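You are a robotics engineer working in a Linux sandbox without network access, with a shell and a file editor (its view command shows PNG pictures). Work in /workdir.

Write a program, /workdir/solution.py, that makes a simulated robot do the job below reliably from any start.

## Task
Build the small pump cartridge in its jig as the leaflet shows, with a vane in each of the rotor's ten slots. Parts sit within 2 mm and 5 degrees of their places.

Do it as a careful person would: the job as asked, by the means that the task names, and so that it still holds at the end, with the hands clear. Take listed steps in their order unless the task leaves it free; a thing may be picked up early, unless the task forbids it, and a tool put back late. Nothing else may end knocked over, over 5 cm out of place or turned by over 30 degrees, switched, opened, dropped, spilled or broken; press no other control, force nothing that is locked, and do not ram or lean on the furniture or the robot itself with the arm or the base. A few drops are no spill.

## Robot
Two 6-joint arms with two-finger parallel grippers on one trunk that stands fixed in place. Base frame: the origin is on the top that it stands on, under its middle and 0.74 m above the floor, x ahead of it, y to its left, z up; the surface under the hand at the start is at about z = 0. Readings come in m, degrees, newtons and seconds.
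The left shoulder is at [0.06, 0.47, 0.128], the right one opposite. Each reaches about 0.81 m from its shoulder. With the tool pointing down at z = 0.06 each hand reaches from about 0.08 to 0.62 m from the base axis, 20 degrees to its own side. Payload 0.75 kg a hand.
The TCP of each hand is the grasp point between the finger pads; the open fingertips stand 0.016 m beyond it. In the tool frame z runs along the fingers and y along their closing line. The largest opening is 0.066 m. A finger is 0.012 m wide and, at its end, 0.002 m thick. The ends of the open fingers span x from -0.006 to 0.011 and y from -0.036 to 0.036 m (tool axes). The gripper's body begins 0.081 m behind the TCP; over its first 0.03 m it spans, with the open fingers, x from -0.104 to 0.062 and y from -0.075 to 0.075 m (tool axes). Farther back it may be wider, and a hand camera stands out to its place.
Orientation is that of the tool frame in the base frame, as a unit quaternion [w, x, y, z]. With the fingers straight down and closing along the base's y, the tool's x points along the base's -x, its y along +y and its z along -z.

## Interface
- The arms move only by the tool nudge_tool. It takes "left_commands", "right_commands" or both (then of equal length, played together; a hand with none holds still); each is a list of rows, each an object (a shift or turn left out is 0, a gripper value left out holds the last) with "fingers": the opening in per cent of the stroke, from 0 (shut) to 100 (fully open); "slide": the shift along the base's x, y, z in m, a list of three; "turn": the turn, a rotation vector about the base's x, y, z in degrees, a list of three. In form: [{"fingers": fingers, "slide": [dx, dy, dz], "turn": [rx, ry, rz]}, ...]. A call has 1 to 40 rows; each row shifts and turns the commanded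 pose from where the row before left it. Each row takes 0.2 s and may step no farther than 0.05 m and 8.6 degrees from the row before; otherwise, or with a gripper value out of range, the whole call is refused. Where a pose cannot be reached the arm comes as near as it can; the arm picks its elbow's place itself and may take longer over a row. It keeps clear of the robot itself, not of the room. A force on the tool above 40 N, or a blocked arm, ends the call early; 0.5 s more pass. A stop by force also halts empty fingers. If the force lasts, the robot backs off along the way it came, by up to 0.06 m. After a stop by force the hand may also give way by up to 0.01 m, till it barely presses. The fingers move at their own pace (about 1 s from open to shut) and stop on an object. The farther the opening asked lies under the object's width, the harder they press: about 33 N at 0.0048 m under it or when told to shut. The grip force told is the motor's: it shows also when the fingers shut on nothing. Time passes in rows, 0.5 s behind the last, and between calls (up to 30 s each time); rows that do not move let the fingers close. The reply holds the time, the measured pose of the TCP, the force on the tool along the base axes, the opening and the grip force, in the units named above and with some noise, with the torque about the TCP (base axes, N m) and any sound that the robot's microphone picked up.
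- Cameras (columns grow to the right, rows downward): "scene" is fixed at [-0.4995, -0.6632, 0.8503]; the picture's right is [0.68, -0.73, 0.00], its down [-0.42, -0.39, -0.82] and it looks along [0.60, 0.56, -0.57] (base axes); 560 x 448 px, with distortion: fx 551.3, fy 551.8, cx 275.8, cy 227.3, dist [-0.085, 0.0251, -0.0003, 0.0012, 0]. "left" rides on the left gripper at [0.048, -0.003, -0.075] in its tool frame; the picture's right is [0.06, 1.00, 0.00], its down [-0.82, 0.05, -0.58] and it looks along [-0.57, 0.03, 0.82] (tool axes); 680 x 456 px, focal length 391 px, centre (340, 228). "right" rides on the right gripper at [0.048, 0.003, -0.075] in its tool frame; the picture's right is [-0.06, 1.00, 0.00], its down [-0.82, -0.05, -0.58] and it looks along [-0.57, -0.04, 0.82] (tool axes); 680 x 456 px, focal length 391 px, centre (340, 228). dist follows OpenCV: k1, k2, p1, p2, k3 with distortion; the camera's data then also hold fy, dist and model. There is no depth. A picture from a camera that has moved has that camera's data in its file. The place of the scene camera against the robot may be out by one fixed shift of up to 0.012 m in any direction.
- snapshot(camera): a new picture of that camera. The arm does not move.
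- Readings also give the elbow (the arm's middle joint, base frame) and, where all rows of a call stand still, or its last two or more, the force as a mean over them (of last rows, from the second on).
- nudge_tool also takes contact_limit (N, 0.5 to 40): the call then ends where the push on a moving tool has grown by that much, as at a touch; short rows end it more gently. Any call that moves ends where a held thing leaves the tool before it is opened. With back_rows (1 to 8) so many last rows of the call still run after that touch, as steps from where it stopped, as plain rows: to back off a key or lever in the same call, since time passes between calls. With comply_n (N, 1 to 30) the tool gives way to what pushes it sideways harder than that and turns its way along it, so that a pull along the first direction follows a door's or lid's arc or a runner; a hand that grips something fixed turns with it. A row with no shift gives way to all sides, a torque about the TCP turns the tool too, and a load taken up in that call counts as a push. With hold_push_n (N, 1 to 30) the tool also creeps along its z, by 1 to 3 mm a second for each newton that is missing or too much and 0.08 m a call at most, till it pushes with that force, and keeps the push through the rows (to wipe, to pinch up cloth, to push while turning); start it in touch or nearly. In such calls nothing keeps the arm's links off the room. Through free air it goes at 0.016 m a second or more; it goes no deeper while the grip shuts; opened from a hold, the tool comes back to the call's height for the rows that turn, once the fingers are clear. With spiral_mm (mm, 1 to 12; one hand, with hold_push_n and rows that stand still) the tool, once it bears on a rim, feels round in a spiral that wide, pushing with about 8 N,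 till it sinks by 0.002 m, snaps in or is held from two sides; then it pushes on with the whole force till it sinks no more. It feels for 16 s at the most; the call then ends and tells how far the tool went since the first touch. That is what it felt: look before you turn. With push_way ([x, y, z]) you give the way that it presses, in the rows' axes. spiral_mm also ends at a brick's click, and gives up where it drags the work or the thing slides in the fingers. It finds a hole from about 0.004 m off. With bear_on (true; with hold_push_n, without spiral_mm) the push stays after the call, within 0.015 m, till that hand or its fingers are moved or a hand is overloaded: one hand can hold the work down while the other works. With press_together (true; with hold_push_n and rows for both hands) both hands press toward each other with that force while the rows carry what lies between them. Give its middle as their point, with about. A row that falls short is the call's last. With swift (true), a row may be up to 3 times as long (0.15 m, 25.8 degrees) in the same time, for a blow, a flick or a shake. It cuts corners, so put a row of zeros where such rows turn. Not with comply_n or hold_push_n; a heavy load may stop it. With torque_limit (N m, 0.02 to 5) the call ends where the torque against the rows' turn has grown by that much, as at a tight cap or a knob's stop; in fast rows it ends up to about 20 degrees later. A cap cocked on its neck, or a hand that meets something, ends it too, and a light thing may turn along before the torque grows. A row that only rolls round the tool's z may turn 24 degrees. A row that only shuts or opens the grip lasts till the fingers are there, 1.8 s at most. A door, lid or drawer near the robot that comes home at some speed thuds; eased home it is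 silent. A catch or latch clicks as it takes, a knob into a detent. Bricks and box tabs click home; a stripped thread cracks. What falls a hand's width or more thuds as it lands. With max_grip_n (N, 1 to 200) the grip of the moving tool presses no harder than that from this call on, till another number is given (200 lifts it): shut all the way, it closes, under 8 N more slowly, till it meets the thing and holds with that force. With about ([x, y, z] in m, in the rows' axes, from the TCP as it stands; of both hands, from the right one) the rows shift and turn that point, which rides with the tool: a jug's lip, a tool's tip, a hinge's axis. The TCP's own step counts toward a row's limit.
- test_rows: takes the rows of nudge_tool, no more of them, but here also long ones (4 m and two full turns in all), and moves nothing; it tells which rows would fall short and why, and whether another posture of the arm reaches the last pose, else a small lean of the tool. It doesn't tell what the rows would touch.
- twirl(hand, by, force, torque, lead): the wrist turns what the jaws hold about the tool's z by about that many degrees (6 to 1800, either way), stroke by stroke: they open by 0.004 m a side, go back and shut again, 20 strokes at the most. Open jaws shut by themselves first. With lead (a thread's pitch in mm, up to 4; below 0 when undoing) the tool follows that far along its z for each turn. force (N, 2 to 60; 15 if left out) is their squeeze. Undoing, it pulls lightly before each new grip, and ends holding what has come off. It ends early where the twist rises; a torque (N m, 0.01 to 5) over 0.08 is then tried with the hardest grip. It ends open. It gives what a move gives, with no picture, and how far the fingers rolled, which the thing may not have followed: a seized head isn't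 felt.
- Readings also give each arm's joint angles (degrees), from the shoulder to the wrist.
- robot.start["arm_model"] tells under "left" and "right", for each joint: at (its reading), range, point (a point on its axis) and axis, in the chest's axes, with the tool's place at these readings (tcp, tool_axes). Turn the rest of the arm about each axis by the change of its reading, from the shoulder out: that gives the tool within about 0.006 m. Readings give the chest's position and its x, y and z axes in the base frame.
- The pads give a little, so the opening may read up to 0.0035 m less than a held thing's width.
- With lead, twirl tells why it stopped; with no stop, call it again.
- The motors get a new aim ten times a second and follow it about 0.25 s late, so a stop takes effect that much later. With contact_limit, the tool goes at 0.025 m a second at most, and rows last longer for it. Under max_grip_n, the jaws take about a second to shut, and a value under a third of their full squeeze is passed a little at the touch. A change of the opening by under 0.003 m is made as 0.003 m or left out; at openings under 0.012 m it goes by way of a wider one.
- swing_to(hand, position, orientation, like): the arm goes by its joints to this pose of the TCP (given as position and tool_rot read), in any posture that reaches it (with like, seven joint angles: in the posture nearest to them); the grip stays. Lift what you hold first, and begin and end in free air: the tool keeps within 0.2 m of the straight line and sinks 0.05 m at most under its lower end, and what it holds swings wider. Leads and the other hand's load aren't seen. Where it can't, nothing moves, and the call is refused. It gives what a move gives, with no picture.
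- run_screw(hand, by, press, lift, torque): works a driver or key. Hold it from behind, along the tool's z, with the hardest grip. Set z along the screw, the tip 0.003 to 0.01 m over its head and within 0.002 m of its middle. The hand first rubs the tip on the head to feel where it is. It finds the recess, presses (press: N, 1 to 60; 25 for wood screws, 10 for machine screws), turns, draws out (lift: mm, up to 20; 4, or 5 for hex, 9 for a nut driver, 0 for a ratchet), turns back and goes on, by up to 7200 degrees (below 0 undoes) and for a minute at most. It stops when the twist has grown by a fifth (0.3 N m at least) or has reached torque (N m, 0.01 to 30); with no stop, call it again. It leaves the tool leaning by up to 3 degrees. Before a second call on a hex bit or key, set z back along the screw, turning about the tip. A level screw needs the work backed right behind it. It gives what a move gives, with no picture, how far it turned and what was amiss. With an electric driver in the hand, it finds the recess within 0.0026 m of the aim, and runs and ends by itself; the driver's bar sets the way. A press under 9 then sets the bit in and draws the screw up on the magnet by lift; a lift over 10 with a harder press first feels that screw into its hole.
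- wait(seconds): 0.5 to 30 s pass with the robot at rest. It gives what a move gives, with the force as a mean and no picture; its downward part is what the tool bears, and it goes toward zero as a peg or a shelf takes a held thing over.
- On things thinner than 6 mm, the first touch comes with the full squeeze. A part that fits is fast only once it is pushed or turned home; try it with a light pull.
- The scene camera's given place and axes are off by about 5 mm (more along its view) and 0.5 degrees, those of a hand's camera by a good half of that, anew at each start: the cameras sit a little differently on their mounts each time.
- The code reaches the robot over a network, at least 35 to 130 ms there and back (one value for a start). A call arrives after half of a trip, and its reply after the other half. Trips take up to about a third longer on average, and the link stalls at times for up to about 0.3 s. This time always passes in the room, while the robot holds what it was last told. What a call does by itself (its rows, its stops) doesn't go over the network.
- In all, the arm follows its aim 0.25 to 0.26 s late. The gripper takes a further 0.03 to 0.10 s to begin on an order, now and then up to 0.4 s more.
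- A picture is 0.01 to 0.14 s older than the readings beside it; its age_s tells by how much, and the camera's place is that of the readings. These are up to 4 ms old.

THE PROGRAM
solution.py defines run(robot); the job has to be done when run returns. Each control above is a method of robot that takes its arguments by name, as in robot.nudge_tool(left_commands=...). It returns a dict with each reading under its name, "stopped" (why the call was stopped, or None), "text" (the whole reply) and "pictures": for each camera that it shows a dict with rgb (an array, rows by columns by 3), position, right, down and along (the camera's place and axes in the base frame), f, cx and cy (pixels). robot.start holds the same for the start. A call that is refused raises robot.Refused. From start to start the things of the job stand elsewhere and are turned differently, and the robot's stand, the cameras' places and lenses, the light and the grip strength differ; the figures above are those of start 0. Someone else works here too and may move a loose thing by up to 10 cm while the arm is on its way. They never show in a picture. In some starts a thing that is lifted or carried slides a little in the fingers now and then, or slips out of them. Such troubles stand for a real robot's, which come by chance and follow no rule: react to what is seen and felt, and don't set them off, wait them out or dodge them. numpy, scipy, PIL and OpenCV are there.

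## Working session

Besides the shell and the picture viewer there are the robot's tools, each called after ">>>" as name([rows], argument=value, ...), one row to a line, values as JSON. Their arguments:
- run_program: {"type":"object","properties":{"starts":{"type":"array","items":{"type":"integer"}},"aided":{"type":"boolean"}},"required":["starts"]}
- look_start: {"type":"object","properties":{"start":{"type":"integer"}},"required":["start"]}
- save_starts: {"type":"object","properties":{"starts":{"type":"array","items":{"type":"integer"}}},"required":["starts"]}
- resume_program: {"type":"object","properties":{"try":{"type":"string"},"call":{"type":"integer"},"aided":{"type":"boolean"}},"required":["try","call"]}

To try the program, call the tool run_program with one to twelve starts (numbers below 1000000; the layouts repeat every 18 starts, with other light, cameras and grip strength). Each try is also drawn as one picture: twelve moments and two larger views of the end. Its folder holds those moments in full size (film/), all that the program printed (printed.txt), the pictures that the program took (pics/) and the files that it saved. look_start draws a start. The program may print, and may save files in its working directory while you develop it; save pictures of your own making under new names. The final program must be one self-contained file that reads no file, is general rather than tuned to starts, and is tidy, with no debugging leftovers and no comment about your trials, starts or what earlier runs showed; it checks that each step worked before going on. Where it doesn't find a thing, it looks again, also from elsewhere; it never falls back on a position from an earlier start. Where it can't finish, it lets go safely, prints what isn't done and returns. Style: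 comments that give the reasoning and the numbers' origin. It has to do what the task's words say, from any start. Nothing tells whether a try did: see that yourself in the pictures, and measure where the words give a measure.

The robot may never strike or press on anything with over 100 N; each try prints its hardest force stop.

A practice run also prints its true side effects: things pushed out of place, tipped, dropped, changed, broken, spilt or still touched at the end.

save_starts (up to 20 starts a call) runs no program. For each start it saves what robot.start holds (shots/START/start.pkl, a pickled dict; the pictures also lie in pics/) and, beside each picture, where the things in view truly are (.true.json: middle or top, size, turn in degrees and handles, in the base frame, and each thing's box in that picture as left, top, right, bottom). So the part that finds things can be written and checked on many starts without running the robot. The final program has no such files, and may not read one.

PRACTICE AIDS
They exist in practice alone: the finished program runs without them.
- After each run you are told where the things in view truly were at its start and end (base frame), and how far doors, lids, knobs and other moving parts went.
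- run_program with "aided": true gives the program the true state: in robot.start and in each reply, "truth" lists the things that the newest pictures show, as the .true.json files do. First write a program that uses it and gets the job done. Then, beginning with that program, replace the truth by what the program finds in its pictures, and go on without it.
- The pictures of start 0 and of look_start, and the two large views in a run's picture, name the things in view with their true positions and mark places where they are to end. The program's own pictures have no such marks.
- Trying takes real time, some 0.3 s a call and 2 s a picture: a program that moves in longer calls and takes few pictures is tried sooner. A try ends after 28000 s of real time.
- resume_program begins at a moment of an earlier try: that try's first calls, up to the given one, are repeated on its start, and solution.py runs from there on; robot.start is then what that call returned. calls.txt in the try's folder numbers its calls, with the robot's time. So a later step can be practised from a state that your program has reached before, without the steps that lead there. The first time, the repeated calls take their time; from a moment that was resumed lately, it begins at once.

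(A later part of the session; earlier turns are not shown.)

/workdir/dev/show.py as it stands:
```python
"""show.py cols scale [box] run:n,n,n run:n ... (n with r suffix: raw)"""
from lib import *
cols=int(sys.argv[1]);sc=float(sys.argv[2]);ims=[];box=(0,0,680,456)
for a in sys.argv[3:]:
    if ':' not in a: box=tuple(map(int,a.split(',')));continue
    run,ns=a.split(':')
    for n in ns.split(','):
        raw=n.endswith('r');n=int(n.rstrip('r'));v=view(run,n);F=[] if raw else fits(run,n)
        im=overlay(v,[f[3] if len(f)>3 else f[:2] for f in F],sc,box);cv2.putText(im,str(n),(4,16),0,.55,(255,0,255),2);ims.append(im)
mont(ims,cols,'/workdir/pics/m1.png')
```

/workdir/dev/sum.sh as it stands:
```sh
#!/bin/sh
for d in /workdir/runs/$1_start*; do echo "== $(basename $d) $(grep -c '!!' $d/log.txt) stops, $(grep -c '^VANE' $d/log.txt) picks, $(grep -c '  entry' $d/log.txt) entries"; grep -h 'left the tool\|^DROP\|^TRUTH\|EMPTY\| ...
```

>>> run_program(starts=[74,79,83,55,92,101,97,88])

```text
start 74: the program ran to its end; ended at 1051 s after 616 calls; force stops 0; side effects: none; picture: runs/031_start74/film.png
truly, at the start (base frame, m): slotted rotor middle [0.063, 0.178, 0.017], turned 92.0 degrees; small cam ring middle [0.438, 0.478, 0.017], turned 107.0 degrees; inlet cover middle [0.279, 0.34, 0.014], turned -89.0 degrees; small vane middle [0.29, 0.046, 0.021], turned -1.0 degrees; small vane middle [0.289, 0.016, 0.021], turned -1.0 degrees; small vane middle [0.289, -0.014, 0.021], turned -1.0 degrees; small vane middle [0.288, -0.044, 0.021], turned -1.0 degrees; small vane middle [0.287, -0.074, 0.021], turned -1.0 degrees; small vane middle [0.328, 0.045, 0.021], turned -1.0 degrees; small vane middle [0.327, 0.015, 0.021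], turned -1.0 degrees; small vane middle [0.327, -0.015, 0.021], turned -1.0 degrees; small vane middle [0.326, -0.045, 0.021], turned -1.0 degrees; small vane middle [0.325, -0.075, 0.021], turned -1.0 degrees; vane block middle [0.308, -0.015, 0.008], turned -91.0 degrees; outlet plate middle [0.27, 0.15, 0.041], turned -90.0 degrees; leaflet middle [0.525, 0.127, 0.133], turned -105.0 degrees
truly, at the end (base frame, m): small cam ring middle [0.27, 0.15, 0.049], turned 90.0 degrees; inlet cover middle [0.27, 0.15, 0.08], turned -90.0 degrees; outlet plate middle [0.27, 0.15, 0.041], turned -90.0 degrees; leaflet middle [0.525, 0.127, 0.133], turned -105.0 degrees; box of nitrile gloves middle [0.62, -0.38, 0.033], turned -98.0 degrees; vane block middle [0.307, -0.015, 0.008], turned -92.0 degrees

start 79: the program ran to its end; ended at 990 s after 561 calls; force stops 0; side effects: none; picture: runs/031_start79/film.png
truly, at the start (base frame, m): slotted rotor middle [0.146, 0.233, 0.017], turned 161.0 degrees; small cam ring middle [0.365, 0.338, 0.017], turned 65.0 degrees; inlet cover middle [0.388, 0.067, 0.014], turned 162.0 degrees; small vane middle [0.148, 0.102, 0.021], turned -25.0 degrees; small vane middle [0.135, 0.075, 0.021], turned -25.0 degrees; small vane middle [0.122, 0.047, 0.021], turned -25.0 degrees; small vane middle [0.11, 0.02, 0.021], turned -25.0 degrees; small vane middle [0.097, -0.007, 0.021], turned -25.0 degrees; small vane middle [0.182, 0.086, 0.021], turned -25.0 degrees; small vane middle [0.17, 0.059, 0.021], turned -25.0 degrees; small vane middle [0.157, 0.031, 0.021], turned -25.0 degrees; small vane middle [0.144, 0.004, 0.021], turned -25.0 degrees; small vane middle [0.132, -0.023, 0.021],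 turned -25.0 degrees; outlet plate middle [0.27, 0.15, 0.041], turned -90.0 degrees; vane block middle [0.14, 0.039, 0.008], turned -115.0 degrees; leaflet middle [0.56, 0.144, 0.133], turned -90.0 degrees
truly, at the end (base frame, m): small cam ring middle [0.27, 0.15, 0.049], turned 91.0 degrees; inlet cover middle [0.27, 0.15, 0.08], turned 91.0 degrees; outlet plate middle [0.27, 0.15, 0.041], turned -89.0 degrees; leaflet middle [0.56, 0.144, 0.133], turned -90.0 degrees; box of nitrile gloves middle [0.62, -0.38, 0.033], turned -98.0 degrees; vane block middle [0.14, 0.04, 0.008], turned -115.0 degrees

start 83: the program ran to its end; ended at 1784 s after 1042 calls; force stops 1, the hardest at 46 N; side effects: none; picture: runs/031_start83/film.png
truly, at the start (base frame, m): slotted rotor middle [0.195, 0.345, 0.017], turned -82.0 degrees; small cam ring middle [0.302, 0.509, 0.017], turned 72.0 degrees; inlet cover middle [0.417, 0.143, 0.014], turned 173.0 degrees; small vane middle [0.219, 0.046, 0.021], turned -3.0 degrees; small vane middle [0.218, 0.016, 0.021], turned -3.0 degrees; small vane middle [0.216, -0.014, 0.021], turned -3.0 degrees; small vane middle [0.214, -0.044, 0.021], turned -3.0 degrees; small vane middle [0.213, -0.073, 0.021], turned -3.0 degrees; small vane middle [0.257, 0.044, 0.021], turned -3.0 degrees; small vane middle [0.256, 0.014, 0.021], turned -3.0 degrees; small vane middle [0.254, -0.016, 0.021], turned -3.0 degrees; small vane middle [0.252, -0.046, 0.021], turned -3.0 degrees; small vane middle [0.251, -0.076, 0.021], turned -3.0 degrees; vane block middle [0.235, -0.015, 0.008], turned -93.0 degrees; outlet plate middle [0.27, 0.15, 0.041], turned -90.0 degrees; leaflet middle [0.586, 0.065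, 0.133], turned -89.0 degrees
truly, at the end (base frame, m): small cam ring middle [0.27, 0.15, 0.049], turned 90.0 degrees; inlet cover middle [0.27, 0.15, 0.08], turned -90.0 degrees; outlet plate middle [0.27, 0.15, 0.041], turned -90.0 degrees; box of nitrile gloves middle [0.62, -0.38, 0.033], turned -98.0 degrees; vane block middle [0.234, -0.025, 0.008], turned -94.0 degrees

start 55: the program ran to its end; ended at 998 s after 569 calls; force stops 0; side effects: none; picture: runs/031_start55/film.png
truly, at the start (base frame, m): slotted rotor middle [0.461, 0.345, 0.017], turned -161.0 degrees; small cam ring middle [0.206, 0.384, 0.017], turned 45.0 degrees; inlet cover middle [0.397, 0.178, 0.014], turned 62.0 degrees; small vane middle [0.114, 0.05, 0.021], turned -4.0 degrees; small vane middle [0.112, 0.02, 0.021], turned -4.0 degrees; small vane middle [0.108, -0.04, 0.021], turned -4.0 degrees; small vane middle [0.152, 0.047, 0.021], turned -4.0 degrees; small vane middle [0.15, 0.017, 0.021], turned -4.0 degrees; small vane middle [0.148, -0.013, 0.021], turned -4.0 degrees; small vane middle [0.143, -0.073, 0.021], turned -4.0 degrees; outlet plate middle [0.27, 0.05, 0.041], turned -90.0 degrees; vane block middle [0.129, -0.011, 0.008], turned -94.0 degrees; leaflet middle [0.605, -0.026, 0.133], turned -91.0 degrees
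truly, at the end (base frame, m): small cam ring middle [0.27, 0.05, 0.049], turned 88.0 degrees; inlet cover middle [0.27, 0.05, 0.08], turned -92.0 degrees; outlet plate middle [0.27, 0.05, 0.041], turned -92.0 degrees; box of nitrile gloves middle [0.62, -0.48, 0.033], turned -98.0 degrees; lid middle [0.62, 0.61, 0.153], turned -80.0 degrees

start 92: the program ran to its end; ended at 1033 s after 605 calls; force stops 0; side effects: none; picture: runs/031_start92/film.png
truly, at the start (base frame, m): slotted rotor middle [0.063, 0.178, 0.017], turned 92.0 degrees; small cam ring middle [0.438, 0.478, 0.017], turned 107.0 degrees; inlet cover middle [0.279, 0.34, 0.014], turned -89.0 degrees; small vane middle [0.29, 0.046, 0.021], turned -1.0 degrees; small vane middle [0.289, 0.016, 0.021], turned -1.0 degrees; small vane middle [0.287, -0.074, 0.021], turned -1.0 degrees; small vane middle [0.328, 0.045, 0.021], turned -1.0 degrees; small vane middle [0.327, 0.015, 0.021], turned -1.0 degrees; small vane middle [0.327, -0.015, 0.021], turned -1.0 degrees; small vane middle [0.326, -0.045, 0.021], turned -1.0 degrees; small vane middle [0.325, -0.075, 0.021], turned -1.0 degrees; outlet plate middle [0.27, 0.15, 0.041], turned -90.0 degrees; vane block middle [0.308, -0.015, 0.008], turned -91.0 degrees; leaflet middle [0.525, 0.127, 0.133], turned -105.0 degrees; box of nitrile gloves middle [0.62, -0.38, 0.033], turned -98.0 degrees
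truly, at the end (base frame, m): small cam ring middle [0.27, 0.15, 0.049], turned 90.0 degrees; inlet cover middle [0.27, 0.15, 0.08], turned -90.0 degrees; outlet plate middle [0.27, 0.15, 0.041], turned -90.0 degrees; leaflet middle [0.525, 0.127, 0.133], turned -105.0 degrees; box of nitrile gloves middle [0.62, -0.38, 0.033], turned -98.0 degrees

start 101: the program ran to its end; ended at 1041 s after 623 calls; force stops 0; side effects: none; picture: runs/031_start101/film.png
truly, at the start (base frame, m): slotted rotor middle [0.195, 0.345, 0.017], turned -82.0 degrees; small cam ring middle [0.302, 0.509, 0.017], turned 72.0 degrees; inlet cover middle [0.417, 0.143, 0.014], turned 173.0 degrees; vane block middle [0.235, -0.015, 0.008], turned -93.0 degrees; outlet plate middle [0.27, 0.15, 0.041], turned -90.0 degrees; leaflet middle [0.586, 0.065, 0.133], turned -89.0 degrees
truly, at the end (base frame, m): small cam ring middle [0.27, 0.15, 0.049], turned -90.0 degrees; inlet cover middle [0.27, 0.15, 0.08], turned -90.0 degrees; outlet plate middle [0.27, 0.15, 0.041], turned -90.0 degrees; vane block middle [0.232, -0.027, 0.008], turned -95.0 degrees; box of nitrile gloves middle [0.62, -0.38, 0.033], turned -98.0 degrees

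start 97: the program ran to its end; ended at 855 s after 542 calls; force stops 0; side effects: none; picture: runs/031_start97/film.png
truly, at the start (base frame, m): slotted rotor middle [0.146, 0.233, 0.017], turned 161.0 degrees; small cam ring middle [0.365, 0.338, 0.017], turned 65.0 degrees; inlet cover middle [0.388, 0.067, 0.014], turned 162.0 degrees; small vane middle [0.147, 0.102, 0.021], turned -25.0 degrees; small vane middle [0.135, 0.075, 0.021], turned -25.0 degrees; small vane middle [0.122, 0.047, 0.021], turned -25.0 degrees; small vane middle [0.11, 0.02, 0.021], turned -25.0 degrees; small vane middle [0.097, -0.007, 0.021], turned -25.0 degrees; small vane middle [0.182, 0.086, 0.021], turned -25.0 degrees; small vane middle [0.17, 0.059, 0.021], turned -25.0 degrees; small vane middle [0.157, 0.032, 0.021], turned -25.0 degrees; small vane middle [0.144, 0.004, 0.021], turned -25.0 degrees; small vane middle [0.132, -0.023, 0.021], turned -25.0 degrees; box of nitrile gloves middle [0.62, -0.38, 0.033], turned -98.0 degrees; outlet plate middle [0.27, 0.15, 0.041], turned -90.0 degrees; leaflet middle [0.56, 0.144, 0.133], turned -90.0 degrees
truly, at the end (base frame, m): small cam ring middle [0.27, 0.15, 0.049], turned 90.0 degrees; inlet cover middle [0.27, 0.15, 0.08], turned 91.0 degrees; outlet plate middle [0.27, 0.15, 0.041], turned -89.0 degrees; leaflet middle [0.56, 0.144, 0.133], turned -90.0 degrees; box of nitrile gloves middle [0.62, -0.38, 0.033], turned -98.0 degrees; vane block middle [0.139, 0.038, 0.008], turned -115.0 degrees

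start 88: the program ran to its end; ended at 1219 s after 691 calls; force stops 0; side effects: none; picture: runs/031_start88/film.png
truly, at the start (base frame, m): slotted rotor middle [0.309, 0.013, 0.017], turned 10.0 degrees; small cam ring middle [0.293, 0.378, 0.017], turned -160.0 degrees; inlet cover middle [0.26, 0.134, 0.014], turned -101.0 degrees; small vane middle [0.054, -0.092, 0.021], turned 6.0 degrees; small vane middle [0.057, -0.122, 0.021], turned 6.0 degrees; small vane middle [0.06, -0.152, 0.021], turned 6.0 degrees; small vane middle [0.064, -0.182, 0.021], turned 6.0 degrees; small vane middle [0.067, -0.211, 0.021], turned 6.0 degrees; small vane middle [0.092, -0.088, 0.021], turned 6.0 degrees; small vane middle [0.095, -0.118, 0.021], turned 6.0 degrees; small vane middle [0.098, -0.148, 0.021], turned 6.0 degrees; small vane middle [0.101, -0.178, 0.021], turned 6.0 degrees; small vane middle [0.104, -0.207, 0.021], turned 6.0 degrees; lid middle [0.52, 0.56, 0.153], turned -80.0 degrees; penetrating oil can middle [0.52, 0.56, 0.081], turned -80.0 degrees; vane block middle [0.079, -0.15, 0.008], turned -84.0 degrees
truly, at the end (base frame, m): small cam ring middle [0.17, 0.0, 0.049], turned 92.0 degrees; inlet cover middle [0.17, 0.0, 0.08], turned -88.0 degrees; lid middle [0.52, 0.56, 0.153], turned -80.0 degrees; box of nitrile gloves middle [0.52, -0.53, 0.033], turned -98.0 degrees; penetrating oil can middle [0.52, 0.56, 0.081], turned -80.0 degrees; vane block middle [0.079, -0.154, 0.008], turned -84.0 degrees; leaflet middle [0.484, -0.061, 0.133], turned -90.0 degrees
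```

```bash
cd /workdir; sh dev/sum.sh 031 | grep -v STATION; grep -n '!!\|^VANE\|^The\|RELAY\|STRAY\|CLEAR\|RESCUE\|STOCK\|STATION' runs/031_start83/log.txt | cut -c1-190 | sed 's/np.float64//g'
```

```text
== 031_start101 1 stops, 10 picks, 14 entries
 1 EMPTY 10
 1 EMPTY 1
 1 EMPTY 0
 1 SQUARE 0.3
 1 The pump cartridge is built.
 1 DONE time 1039.3 44.846811818
== 031_start55 0 stops, 10 picks, 14 entries
 1 EMPTY 10
 1 EMPTY 0
 1 SQUARE 1.5
 1 The pump cartridge is built.
 1 DONE time 996.2 30.438655191
== 031_start74 0 stops, 10 picks, 14 entries
 1 EMPTY 10
 1 EMPTY 1
 1 EMPTY 0
 1 SQUARE 2.5
 1 SQUARE -0.3
 1 The pump cartridge is built.
 1 DONE time 1049.2 50.363381035
== 031_start79 0 stops, 10 picks, 14 entries
 1 The ring: the fingers shut to 0.0 mm instead of 12.9 mm.
 1 EMPTY 10
 1 EMPTY 0
 1 SQUARE -0.4
 1 The pump cartridge is built.
 1 DONE time 988.1 32.154314273
== 031_start83 2 stops, 11 picks, 31 entries
 1 EMPTY 10
 1 The vanes: it has not ended up in its slot.
 1 RESCUE left (275.7 47.6 0.6 y-91.3 t0.0) 953.9922878631974 5 90 10.84413013721969
 1 CLEAR left (240.0 250.0 0.0 y-45.0 t0.0) 13.105114542911203 80.88023734938058
 1 The vanes: stopped in row 4 (left hand): the force on the tool passed its limit at 46 N (the readings are from after the stop); the commanded pose is 
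 1 EMPTY 2
 1 EMPTY 1
 1 RESCUE right (261.5 142.8 69.5 y142.9 t0.0) inf 9 -90 10.709632275921717
 1 CLEAR left (290.0 -50.0 0.0 y180.0 t0.0) 27.089685168759317 2.3369740346533248
 1 RESCUE right (294.1 -50.5 1.0 y175.9 t0.0) 20.710106340981405 9 -90 12.351029044207916
 1 The vanes: it is no longer where it was.
 1 RESCUE right (291.5 -59.4 3.5 y175.7 t0.0) 17.159102688734166 9 -90 8.248274316107304
 1 EMPTY 1
 1 EMPTY 0
 1 SQUARE 6.1
 1 SQUARE 0.1
 1 The pump cartridge is built.
 1 DONE time 1782.6 66.962214682
== 031_start88 0 stops, 10 picks, 17 entries
 2 The rotor: it is no longer where it was.
 1 EMPTY 10
 1 EMPTY 0
 1 SQUARE -3.5
 1 SQUARE -1.9
 1 The pump cartridge is built.
 1 DONE time 1216.8 56.183347482
== 031_start92 0 stops, 10 picks, 14 entries
 1 EMPTY 10
 1 EMPTY 1
 1 EMPTY 0
 1 SQUARE 2.1
 1 SQUARE -0.0
 1 The pump cartridge is built.
 1 DONE time 1031.3 50.439421937
== 031_start97 0 stops, 10 picks, 15 entries
 1 EMPTY 10
 1 EMPTY 0
 1 SQUARE -1.7
 1 The pump cartridge is built.
 1 DONE time 853.4 33.539262975
195:STOCK [0, 1, 2, 3, 4, 5, 6, 7, 8, 9] unknown set()
196:STATION right (-90, -1, array([36.66, 35.8 , 34.84, 33.99, 44.96, 36.25, 35.2 , 34.09, 33.52,   inf]))
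197:VANE Move(cost=(33.2270074402872), number=8, side=180, lean=-22, slot=(252.0), facing=180, turn=(-34.58509185177445)) 269
218:VANE Move(cost=(34.308926343506066), number=3, side=180, lean=-28, slot=(288.0), facing=180, turn=(-38.0498969457426)) 272
267:VANE Move(cost=(32.12327426108602), number=7, side=180, lean=-28, slot=(324.0), facing=180, turn=(-36.652753582495336)) 271
288:VANE Move(cost=(31.77970072225626), number=2, side=180, lean=-28, slot=(0.0), facing=180, turn=(-35.94597426715421)) -90
309:VANE Move(cost=(38.339315632650624), number=6, side=180, lean=-22, slot=(36.0), facing=180, turn=(-34.08292134914245)) -92
340:VANE Move(cost=(34.98084233052748), number=1, side=180, lean=-28, slot=(72.0), facing=180, turn=(-36.74815887212469)) -89
368:VANE Move(cost=(34.35924046174945), number=5, side=180, lean=-28, slot=(108.0), facing=180, turn=(-36.84008088240978)) 271
393:VANE Move(cost=(41.36377344225334), number=0, side=180, lean=-22, slot=(144.0), facing=180, turn=(-36.688979559346194)) 271
413:VANE Move(cost=(46.2203177985685), number=4, side=180, lean=-22, slot=(180.0), facing=180, turn=(-36.87187454963731)) 271
468:The vanes: it has not ended up in its slot.
508:STOCK [9] unknown set()
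521:STRAY? (273.1 51.2 0.6 y89.1 t0.0) 0.5819268650271081
523:RESCUE left (275.7 47.6 0.6 y-91.3 t0.0) 953.9922878631974 5 90 10.84413013721969
524:CLEAR left (240.0 250.0 0.0 y-45.0 t0.0) 13.105114542911203 80.88023734938058
526: !! t1037.4 left stopped in row 4 (left hand): the force on the tool passed its limit at 46 N (the readings are from after the stop); the commanded pose is now the measured one {} (275.9
527:The vanes: stopped in row 4 (left hand): the force on the tool passed its limit at 46 N (the readings are from after the stop); the commanded pose is now the measured one.
567:STOCK [9] unknown set()
575:STRAY? (211.8 -105.0 0.6 y176.8 t0.0) 0.5970375880700495
577:STRAY? (276.7 36.9 16.0 y86.6 t0.0) 0.5060284839591557
590:STRAY? (261.1 -6.3 16.0 y86.9 t0.0) 0.49712563050244085
592:STRAY? (259.6 -36.3 16.0 y87.1 t0.0) 0.4789475050365365
660:STOCK [9] unknown set()
661:STATION left (-80, -1, array([  inf, 37.18, 29.59, 28.93, 29.52,   inf, 37.49, 32.21, 29.44, 29.04]))
662:VANE Move(cost=(56.00146552286003), number=9, side=180, lean=-22, slot=(216.0), facing=0, turn=(38.088677575674865)) 278
776:STOCK [] unknown set()
781:STRAY? (255.1 -72.7 16.4 y87.2 t0.0) 0.49304771169385464
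783:STRAY? (204.4 -86.5 16.4 y87.5 t0.0) 0.45616712162807843
792:STRAY? (192.3 -86.4 3.5 y88.8 t0.0) 0.5392271149229516
794:STRAY? (255.1 -73.7 16.4 y88.6 t0.0) 0.5037977805246151
801:STRAY? (509.5 37.7 3.5 y94.1 t0.0) 0.5853733605275561
803:STRAY? (522.7 14.6 3.5 y4.8 t0.0) 0.49201867375036484
813:STRAY? (254.3 145.5 69.5 y137.5 t0.0) 0.664532659370355
815:RESCUE right (261.5 142.8 69.5 y142.9 t0.0) inf 9 -90 10.709632275921717
816:CLEAR left (290.0 -50.0 0.0 y180.0 t0.0) 27.089685168759317 2.3369740346533248
834:STRAY? (294.8 -50.6 1.0 y175.4 t0.0) 0.7856250171334579
835: !! t1379.5 left row 35 (row 35: the arm is stretched; short by 0.003 m and 4.0 degrees) {} (303.0 -50.1 130.2)
837:RESCUE right (294.1 -50.5 1.0 y175.9 t0.0) 20.710106340981405 9 -90 12.351029044207916
844:The vanes: it is no longer where it was.
877:STOCK [] unknown set()
887:STRAY? (292.3 -61.7 3.5 y-4.1 t0.0) 0.8452514309586135
889:RESCUE right (291.5 -59.4 3.5 y175.7 t0.0) 17.159102688734166 9 -90 8.248274316107304
969:STOCK [9] unknown set()
970:STATION left (-80, -1, array([  inf, 36.2 , 29.46, 28.82, 29.38,   inf, 37.35, 32.08, 29.33, 28.92]))
971:VANE Move(cost=(29.39178612481201), number=9, side=180, lean=-22, slot=(180.0), facing=180, turn=(0.0)) 281
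1079:The pump cartridge is built.
```

```bash
cd /workdir && sed -n 413,470p runs/031_start83/log.txt | cut -c1-170 | sed 's/np.float64//g'; grep 'find block' runs/031_start83/log.txt | cut -c1-70 | head -24
```

```text
VANE Move(cost=(46.2203177985685), number=4, side=180, lean=-22, slot=(180.0), facing=180, turn=(-36.87187454963731)) 271
 v73 find block (243.8 -14.3 1.8 y-0.5 t0.8) sc 0.78 n113
 v73 fit vane (226.0 45.6 6.4 y-179.5 t1.1) sc 0.62 n94
 v73 fit vane (225.3 45.6 6.5 y179.1 t5.1) sc 0.22 n81
 v73 fit vane (225.3 45.5 6.5 y178.6 t3.2) sc 0.27 n81
at grasp [-0.03 -0.56 -1.6  -0.38  0.26  0.2 ]
 v74 fit vane (274.9 122.5 85.4 y86.0 t0.9) sc 0.58 n67
held 0 [ 0.    0.02  0.   -0.4   0.   -0.06]
 v74 fit jig (277.9 149.7 2.8 y-4.3 t0.7) sc 0.63 n265
 v74 fit rotor (277.9 149.8 35.7 y86.6 t0.4) sc 0.63 n188
 v74 find rotor (277.5 150.6 35.3 y87.3 t0.7) sc 0.58 n186
  entry [ 0.46  0.05 -0.38  0.45  0.06 -0.31]
  sink 16.0 10.7 (278.5 121.2 107.9) [ 4.8  9.6 10.4]
  sink 16.0 9.0 (278.6 121.5 107.9) [ 4.2  9.5 11.9]
 v75 fit vane (277.3 121.5 80.4 y86.6 t0.3) sc 0.49 n65
held 0 [ 0.    0.01  0.   -0.13  0.   -0.03]
 v75 fit jig (277.6 149.7 3.0 y-4.1 t0.6) sc 0.61 n259
 v75 fit rotor (277.5 149.7 35.9 y87.1 t0.5) sc 0.63 n174
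 v75 find rotor (278.5 149.1 35.6 y84.8 t0.6) sc 0.53 n175
  entry [ 0.29  1.69  2.6   0.54 -0.24  0.04]
  sink 12.1 10.7 (276.7 122.3 104.2) [ 5.6 13.4  2.4]
  sink 3.5 5.1 (276.7 120.7 95.6) [ 6.9 16.8  1.6]
  sink 3.0 1.5 (276.8 121.1 95.1) [ 5.  11.1  2.1]
  sink -0.8 -1.5 (276.6 121.2 91.4) [ 5.  13.8  1.2]
turned [ 0.55  1.72 17.71  0.15 -1.82  0.99] [ -3.9 -15.7  -2.7]
turned [ 3.46 -0.21 18.05  0.08 -2.08  0.15] [ -4.4 -15.8  -2.5]
 v76 fit jig (278.3 148.9 2.0 y-4.7 t0.2) sc 0.62 n255
 v76 fit rotor (278.0 149.7 34.1 y50.7 t0.2) sc 0.40 n235
 v76 find rotor (277.9 149.9 34.1 y58.4 t0.2) sc 0.77 n238
 v77 fit jig (278.5 149.6 3.6 y-4.5 t0.1) sc 0.58 n370
 v77 fit rotor (278.5 149.2 36.6 y58.1 t1.1) sc 0.59 n249
 v77 find rotor (278.2 149.6 36.3 y58.3 t1.2) sc 0.57 n249
   slot 0.0 107 83
   slot 36.0 156 103
   slot 72.0 89 94
   slot 108.0 115 77
   slot 144.0 112 76
   slot 180.0 19 84
   slot 216.0 31 86
   slot 252.0 141 108
   slot 288.0 126 97
   slot 324.0 104 75
 v78 fit jig (278.5 149.6 3.5 y-4.8 t0.1) sc 0.62 n379
 v78 fit rotor (278.4 149.3 36.6 y57.4 t1.3) sc 0.58 n249
 v78 find rotor (278.0 149.8 36.2 y57.9 t1.2) sc 0.58 n249
   slot 0.0 115 90
   slot 36.0 152 111
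   slot 72.0 97 100
   slot 108.0 117 81
   slot 144.0 116 78
   slot 180.0 23 86
   slot 216.0 32 93
   slot 252.0 149 116
   slot 288.0 144 107
   slot 324.0 107 82
The vanes: it has not ended up in its slot.
 v79 find block (239.7 -15.8 1.9 y-0.8 t0.3) sc 0.82 n248
 v80 find block (240.7 -15.5 1.9 y-1.1 t0.2) sc 0.77 n239
 v42 find block (239.5 -12.7 1.8 y-1.6 t1.0) sc 0.81 n270
 v43 find block (241.3 -13.1 2.2 y-1.8 t0.7) sc 0.87 n185
 v44 find block (241.7 -13.7 3.0 y-1.4 t1.3) sc 0.86 n259
 v45 find block (243.3 -12.8 2.5 y-1.5 t1.9) sc 0.79 n216
 v48 find block (243.1 -12.7 2.4 y-2.0 t1.8) sc 0.84 n118
 v53 find block (242.5 -13.8 3.1 y-1.9 t2.1) sc 0.79 n221
 v56 find block (242.2 -12.7 3.3 y-1.6 t1.6) sc 0.82 n112
 v59 find block (241.3 -14.0 3.7 y-1.5 t1.8) sc 0.75 n225
 v63 find block (241.9 -12.0 4.5 y-1.1 t1.5) sc 0.77 n114
 v67 find block (241.3 -13.5 5.2 y-1.1 t1.6) sc 0.74 n204
 v70 find block (241.0 -13.5 5.6 y-1.0 t1.2) sc 0.80 n115
 v73 find block (243.8 -14.3 1.8 y-0.5 t0.8) sc 0.78 n113
 v79 find block (239.7 -15.8 1.9 y-0.8 t0.3) sc 0.82 n248
 v80 find block (240.7 -15.5 1.9 y-1.1 t0.2) sc 0.77 n239
 v81 find block (240.5 -16.3 2.7 y-0.6 t1.1) sc 0.78 n284
 v86 find block (243.6 -20.6 1.7 y-2.9 t0.4) sc 0.84 n299
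 v87 find block (243.2 -21.0 1.8 y-2.8 t0.4) sc 0.86 n244
 v88 find block (241.6 -21.0 -0.0 y-2.7 t0.5) sc 0.82 n306
 v97 find block (242.9 -20.6 1.9 y-2.9 t0.1) sc 0.82 n255
 v98 find block (242.8 -20.8 1.7 y-2.8 t0.4) sc 0.85 n244
 v99 find block (241.8 -20.9 0.1 y-2.8 t0.4) sc 0.81 n305
 v100 find block (241.3 -21.3 0.6 y-2.7 t0.9) sc 0.72 n245
 v107 find block (242.5 -20.9 1.8 y-2.8 t0.3) sc 0.82 n256
 v108 find block (242.8 -20.8 1.8 y-2.6 t0.4) sc 0.85 n250
```

```bash
cd /workdir && python3 dev/show.py 3 1.6 170,100,520,380 031_start83:73r,74r,75r,76r,72r,71r; grep -n 'sc 0' runs/031_start83/log.txt | grep -c rotor; awk '$2>="t855" && $2<"t925" && length($2)==6' runs/031_start83/moves.txt | cut -c1-130 | tail -32
```

```text
96
461 t867.2 r (277.5 123.6 113.8) F[ 7. 19.  2.] w1.9 g30 sent 0   
462 t868.8 r (277.8 120.9 111.8) F[ 8. 21.  2.] w1.9 g30 sent 3 [-0.4 -2.6 -1.8  0.9  0.6  0.7]  
463 t870.0 r (277.9 120.6 112.2) F[ 8. 18.  1.] w1.9 g30 sent 2 [-2.9  1.  -0.2 -0.2 -0.2 -0.4]  
464 t871.2 r (276.1 120.9 112.5) F[-3. -8. -3.] w1.9 g30 sent 2 [-1.5  1.6 -7.7 -0.6  0.4  0.9]  
465 t872.4 r (275.8 121.0 113.8) F[ -5. -11.  -4.] w1.9 g30 sent 2 [ 3.5 -0.6 -0.7 -0.   0.1 -0.2]  
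466 t873.6 r (278.1 121.7 114.4) F[-3. -8. -1.] w1.9 g30 sent 2 [ 2.9  1.2 -1.7  0.2 -0.4 -0.9]  
467 t874.8 r (277.4 121.2 113.6) F[ -6. -14.  -2.] w1.9 g30 sent 2 [-2.4 -1.1 -2.8 -0.5  0.6  0.8]  
468 t877.3 r (277.0 121.3 96.9) F[3. 7. 3.] w1.9 g30 sent 9 [ -0.7  -1.  -17.5  -0.5   0.5  -0.1]  
469 t878.9 r (277.1 120.7 90.8) F[3. 8. 3.] w1.9 g30 sent 4 [ 0.  0. -5.  0.  0.  0.]  
470 t882.3 r (261.3 126.3 100.5) F[-1. -7. -1.] w1.9 g30 sent 13 [-17.    9.2  12.3   0.6  -0.5 -37. ]  
471 t884.1 r (262.6 130.5 102.1) F[ -6. -22.  -3.] w1.9 g29 sent 5 [ 2.   4.3  0.   0.   0.  -0.3]  
472 t886.1 r (263.2 130.2 102.0) F[ 0. -1. -1.] w13.6 g0 sent 0  op14.0 
473 t886.9 r (263.2 130.1 102.0) F[ 1. -1. -1.] w13.6 g0 sent 0   
474 t889.1 r (262.6 134.3 134.5) F[ -5. -17.  -4.] w13.6 g0 sent 7 [-1.   0.3 29.9 -0.1  0.1  0.7]  
475 t889.9 r (262.5 134.4 134.5) F[ -4. -16.  -5.] w13.6 g0 sent 0   
476 t898.0 r (238.1 47.9 90.7) F[2. 5. 2.] w16.7 g0 sent 30 [-22.6 -88.7 -42.7  -5.5  19.9 128.8] op16.0 
477 t898.8 r (238.1 47.8 90.5) F[2. 4. 2.] w16.7 g0 sent 0   
478 t901.7 r (227.7 43.4 65.1) F[ 8. 18.  1.] w16.7 g0 sent 10 [-12.6  -0.5 -11.9   2.4  -1.9   1.5]  
479 t903.1 r (226.1 43.9 62.5) F[ -4. -11.  -1.] w16.7 g0 sent 3 [ -1.6   0.6 -15.5  -0.9   0.5   0.2]  
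480 t904.3 r (226.8 48.0 64.2) F[ -7. -15.  -2.] w16.7 g0 sent 2 [ 2.8  3.2  2.   0.8  0.1 -0.6]  
481 t905.7 r (226.4 47.2 59.9) F[ 8. 16. -0.] w16.7 g0 sent 3 [ 0.2 -2.3  5.8  0.5 -0.1 -0.3]  
482 t906.9 r (226.8 42.6 57.2) F[ 5.  9. -3.] w16.7 g0 sent 2 [ 1.  -3.8 -0.2 -0.8 -0.1  0.3]  
483 t908.1 r (227.9 46.2 59.0) F[-1. -3.  1.] w16.7 g0 sent 2 [-1.   5.9 -9.4  0.5  0.3 -0.3]  
484 t909.6 r (226.8 45.6 51.6) F[1. 3. 3.] w16.7 g0 sent 4 [ -3.1  -3.4 -12.8  -1.    0.6   0.8]  
485 t911.0 r (226.7 44.5 46.6) F[ -6. -14.  -2.] w16.7 g0 sent 3 [ 1.1  0.6 -0.6 -0.5 -0.2 -0.5]  
486 t912.2 r (226.6 44.6 46.5) F[-2. -4.  1.] w1.9 g30 sent 0  op0.0 
487 t913.0 r (226.6 44.6 46.4) F[-2. -5.  1.] w1.9 g30 sent 0   
488 t915.6 r (226.5 45.1 86.1) F[ 0.  1. -5.] w1.9 g29 sent 9 [-0.3  2.  56.6  1.1 -0.1  0.1]  
489 t920.8 r (274.2 124.8 126.8) F[ 5. 11.  0.] w1.9 g30 sent 22 [ 49.   76.2  39.9   4.   -9.7 -94.6]  
490 t922.4 r (276.9 120.6 125.4) F[ 8. 19.  2.] w1.9 g30 sent 4 [ 3.9 -4.7 -6.   4.2  1.5 -0.3]  
491 t923.8 r (274.8 121.0 125.4) F[ -6. -15.  -3.] w1.9 g30 sent 3 [ -2.4   1.8 -13.6  -1.3   0.8   0.2]  
492 t924.6 r (274.9 121.1 125.4) F[ -6. -16.  -3.] w1.9 g30 sent 0   
```

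View /workdir/pics/m1.png

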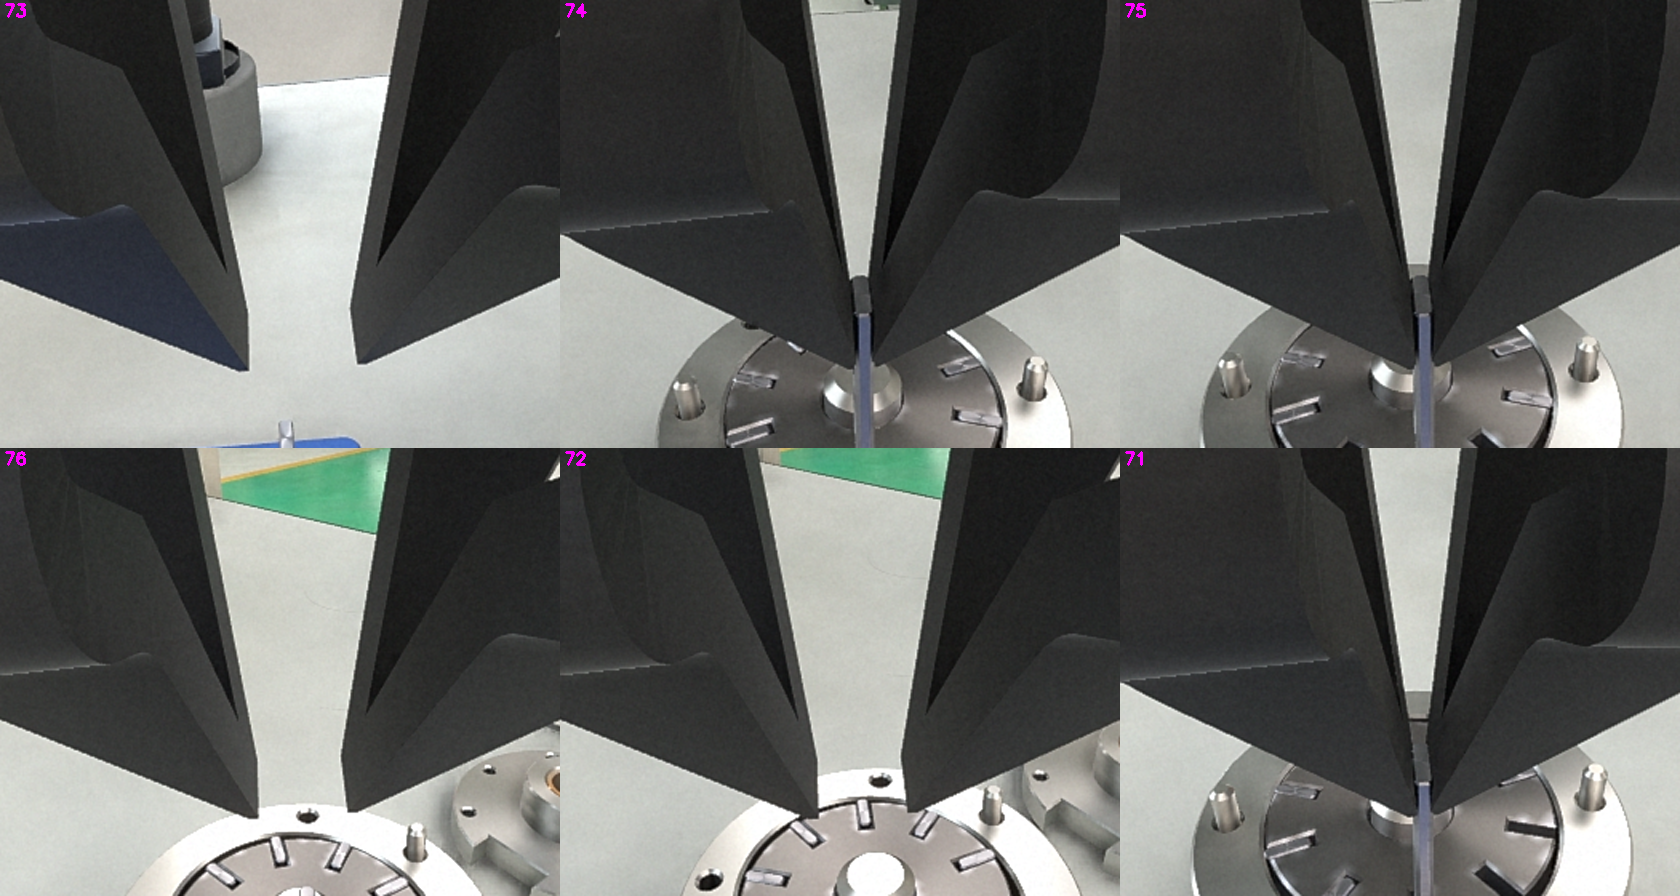

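```bash
cd /workdir && sed -n 509,526p runs/031_start83/log.txt | cut -c1-100; python3 dev/show.py 2 1.3 0,0,680,456 031_start83:77r,82,83,84
```

```text
 v82 fit vane (284.1 119.6 66.6 y-1.5 t0.0) sc 0.34 n141
 v82 fit vane (252.4 139.5 66.6 y51.9 t0.0) sc 0.36 n141
 v82 fit vane (273.4 51.3 18.7 y88.8 t0.0) sc 0.36 n118
 v82 fit vane (259.0 59.9 18.7 y109.1 t0.0) sc 0.26 n129
 v83 fit vane (246.0 145.8 66.6 y160.9 t0.0) sc 0.43 n130
 v83 fit vane (230.9 149.3 66.6 y168.0 t0.0) sc 0.49 n141
 v83 fit vane (275.1 51.6 18.7 y88.8 t0.0) sc 0.52 n98
 v83 fit vane (252.3 51.7 18.7 y12.2 t0.0) sc 0.28 n141
 v83 fit vane (272.8 -64.8 18.7 y92.4 t0.0) sc 0.33 n92
 v83 fit vane (273.1 51.2 0.6 y89.1 t0.0) sc 0.58 n88
 v83 fit vane (147.0 190.1 0.6 y160.6 t0.0) sc 0.35 n42
 v83 fit vane (195.8 156.3 0.6 y162.0 t0.0) sc 0.00 n0
STRAY? (273.1 51.2 0.6 y89.1 t0.0) 0.5819268650271081
 v84 find vane (275.7 47.6 0.6 y88.7 t0.0) sc 0.64 n90
RESCUE left (275.7 47.6 0.6 y-91.3 t0.0) 953.9922878631974 5 90 10.84413013721969
CLEAR left (240.0 250.0 0.0 y-45.0 t0.0) 13.105114542911203 80.88023734938058
 v85 find vane (274.9 42.2 0.6 y-91.3 t0.0) sc 0.74 n69
 !! t1037.4 left stopped in row 4 (left hand): the force on the tool passed its limit at 46 N (the r
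```

View /workdir/pics/m1.png

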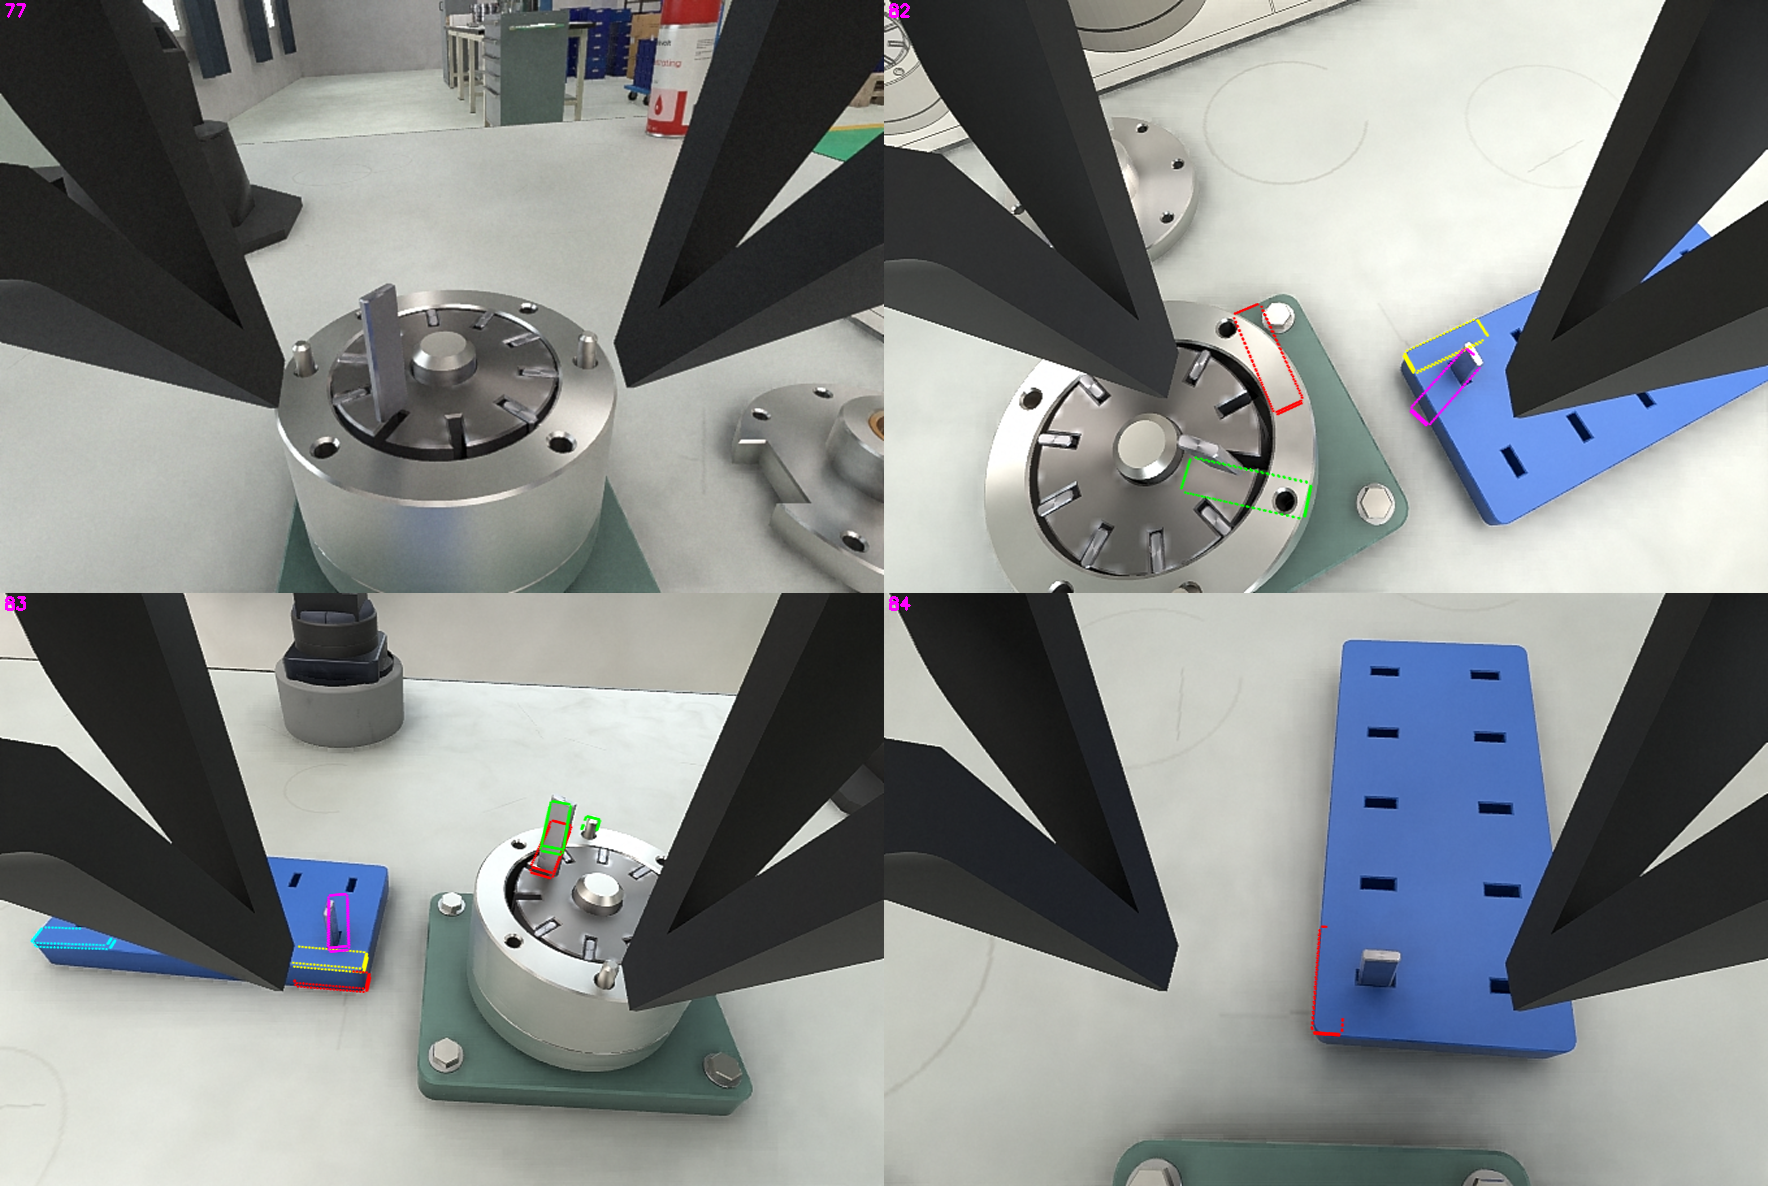

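```bash
cd /workdir && sed -n 493,522p runs/031_start83/moves.txt | cut -c1-130; python3 dev/show.py 3 1.6 170,0,520,300 031_start83:74,75,76r
```

```text
493 t926.6 r (277.3 121.2 119.7) F[ -4. -11.  -2.] w1.9 g30 sent 5 [ 3.5 -0.2 -7.2 -0.4  0.7  0.7]  
494 t928.0 r (278.3 120.1 111.8) F[ 0. -1.  2.] w1.9 g30 sent 3 [-1.6 -0.7 -9.1 -0.6 -0.2  0.2]  
495 t929.1 r (277.6 120.4 109.7) F[ 5. 13.  1.] w1.9 g30 sent 2 [-2.3  1.5 11.9  1.6  0.1 -0.7]  
496 t930.3 r (276.4 122.3 108.4) F[ 7. 18.  2.] w1.9 g30 sent 2 [-0.7  0.5 -0.   0.4 -0.4  0.7]  
497 t931.5 r (276.6 119.2 105.8) F[ 8. 20.  2.] w1.9 g30 sent 2 [ 2.4 -3.4 -0.4 -0.5  0.2 -0.2]  
498 t932.7 r (277.3 121.0 109.2) F[ -4. -11.  -2.] w1.9 g30 sent 2 [ 0.5  4.2 -9.4 -0.2 -0.1 -0.5]  
499 t934.7 r (278.5 121.2 107.9) F[ 5. 10. 10.] w1.9 g30 sent 6 [ -1.4  -2.3 -12.4  -1.1   0.    0.8]  
500 t935.9 r (278.6 121.5 107.9) F[ 4. 10. 12.] w1.9 g30 sent 2 [ 0.   0.  -1.7  0.   0.   0. ]  
501 t937.5 r (277.5 120.3 120.3) F[ -6. -13.  -3.] w1.9 g30 sent 4 [ 0.8  1.3 25.2  0.7 -0.2 -0.5]  
502 t938.2 r (277.4 120.4 120.4) F[ -5. -13.  -3.] w1.9 g30 sent 0   
503 t939.8 r (277.0 121.3 116.2) F[1. 2. 3.] w1.9 g30 sent 3 [ -0.2  -0.7 -11.1  -0.3   0.6   0.9]  
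504 t941.2 r (276.0 121.5 114.1) F[3. 7. 3.] w1.9 g30 sent 3 [ 0.2 -0.5  2.4  0.4 -0.   0.1]  
505 t942.4 r (276.5 118.9 110.0) F[ -4. -10.  -1.] w1.9 g30 sent 2 [ 0.3 -1.5 -5.  -0.9  0.  -0.7]  
506 t943.6 r (277.0 122.1 107.6) F[ 2.  5. -2.] w1.9 g30 sent 2 [-1.   3.3 10.9  1.9 -0.6  0.8]  
507 t944.8 r (277.8 120.3 111.3) F[-2. -5. -4.] w1.9 g30 sent 2 [ 0.7 -0.4  2.5 -0.3 -0.2 -0.6]  
508 t946.0 r (277.0 122.6 112.4) F[ 8. 18.  2.] w1.9 g30 sent 2 [-2.1  0.7  4.   0.8 -0.   0.6]  
509 t948.4 r (276.7 122.3 104.2) F[ 6. 13.  2.] w1.9 g30 sent 8 [  1.1  -1.4 -14.   -0.7   0.3  -0.1]  
510 t949.9 r (276.7 120.7 95.6) F[ 7. 17.  2.] w1.9 g30 sent 4 [ 0.   0.  -5.6  0.   0.   0. ]  
511 t951.3 r (276.8 121.1 95.1) F[ 5. 11.  2.] w1.9 g30 sent 3 [ 0.   0.  -3.5  0.   0.   0. ]  
512 t952.7 r (276.6 121.2 91.4) F[ 5. 14.  1.] w1.9 g30 sent 3 [ 0.  0. -3.  0.  0.  0.]  
513 t956.1 r (259.6 129.5 109.9) F[ -4. -16.  -3.] w1.9 g30 sent 13 [-15.5   8.8   9.4   0.5  -0.4 -37.1]  
514 t957.7 r (262.7 130.5 110.2) F[ -4. -16.  -2.] w1.9 g30 sent 4 [ 6.5 -0.1  0.   0.   0.  -1.3]  
515 t959.7 r (263.1 130.1 110.4) F[-1. -3. -1.] w13.9 g0 sent 0  op14.0 
516 t960.5 r (263.1 130.1 110.4) F[-1. -2. -0.] w13.9 g0 sent 0   
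517 t962.7 r (263.9 131.4 142.6) F[ -5. -17.  -4.] w13.9 g0 sent 7 [-0.4  1.5 32.5  0.4 -0.   0.4]  
518 t963.5 r (263.9 131.5 142.7) F[ -4. -15.  -5.] w13.9 g0 sent 0   
519 t967.8 r (279.7 109.9 108.7) F[ 5. 12.  1.] w66.0 g0 sent 14 [ 13.3 -21.7 -25.1   4.4   1.1  40.5] op66.0 
520 t968.6 r (279.7 109.8 108.7) F[ 6. 12.  1.] w66.0 g0 sent 0   
521 t969.9 r (277.8 101.4 120.6) F[ 7. 14.  1.] w66.0 g0 sent 1 [-0.5 -9.1 14.8  1.  -1.5  0.2] op66.0 
522 t970.7 r (277.8 101.3 120.7) F[ 6. 14.  2.] w66.0 g0 sent 0   
```

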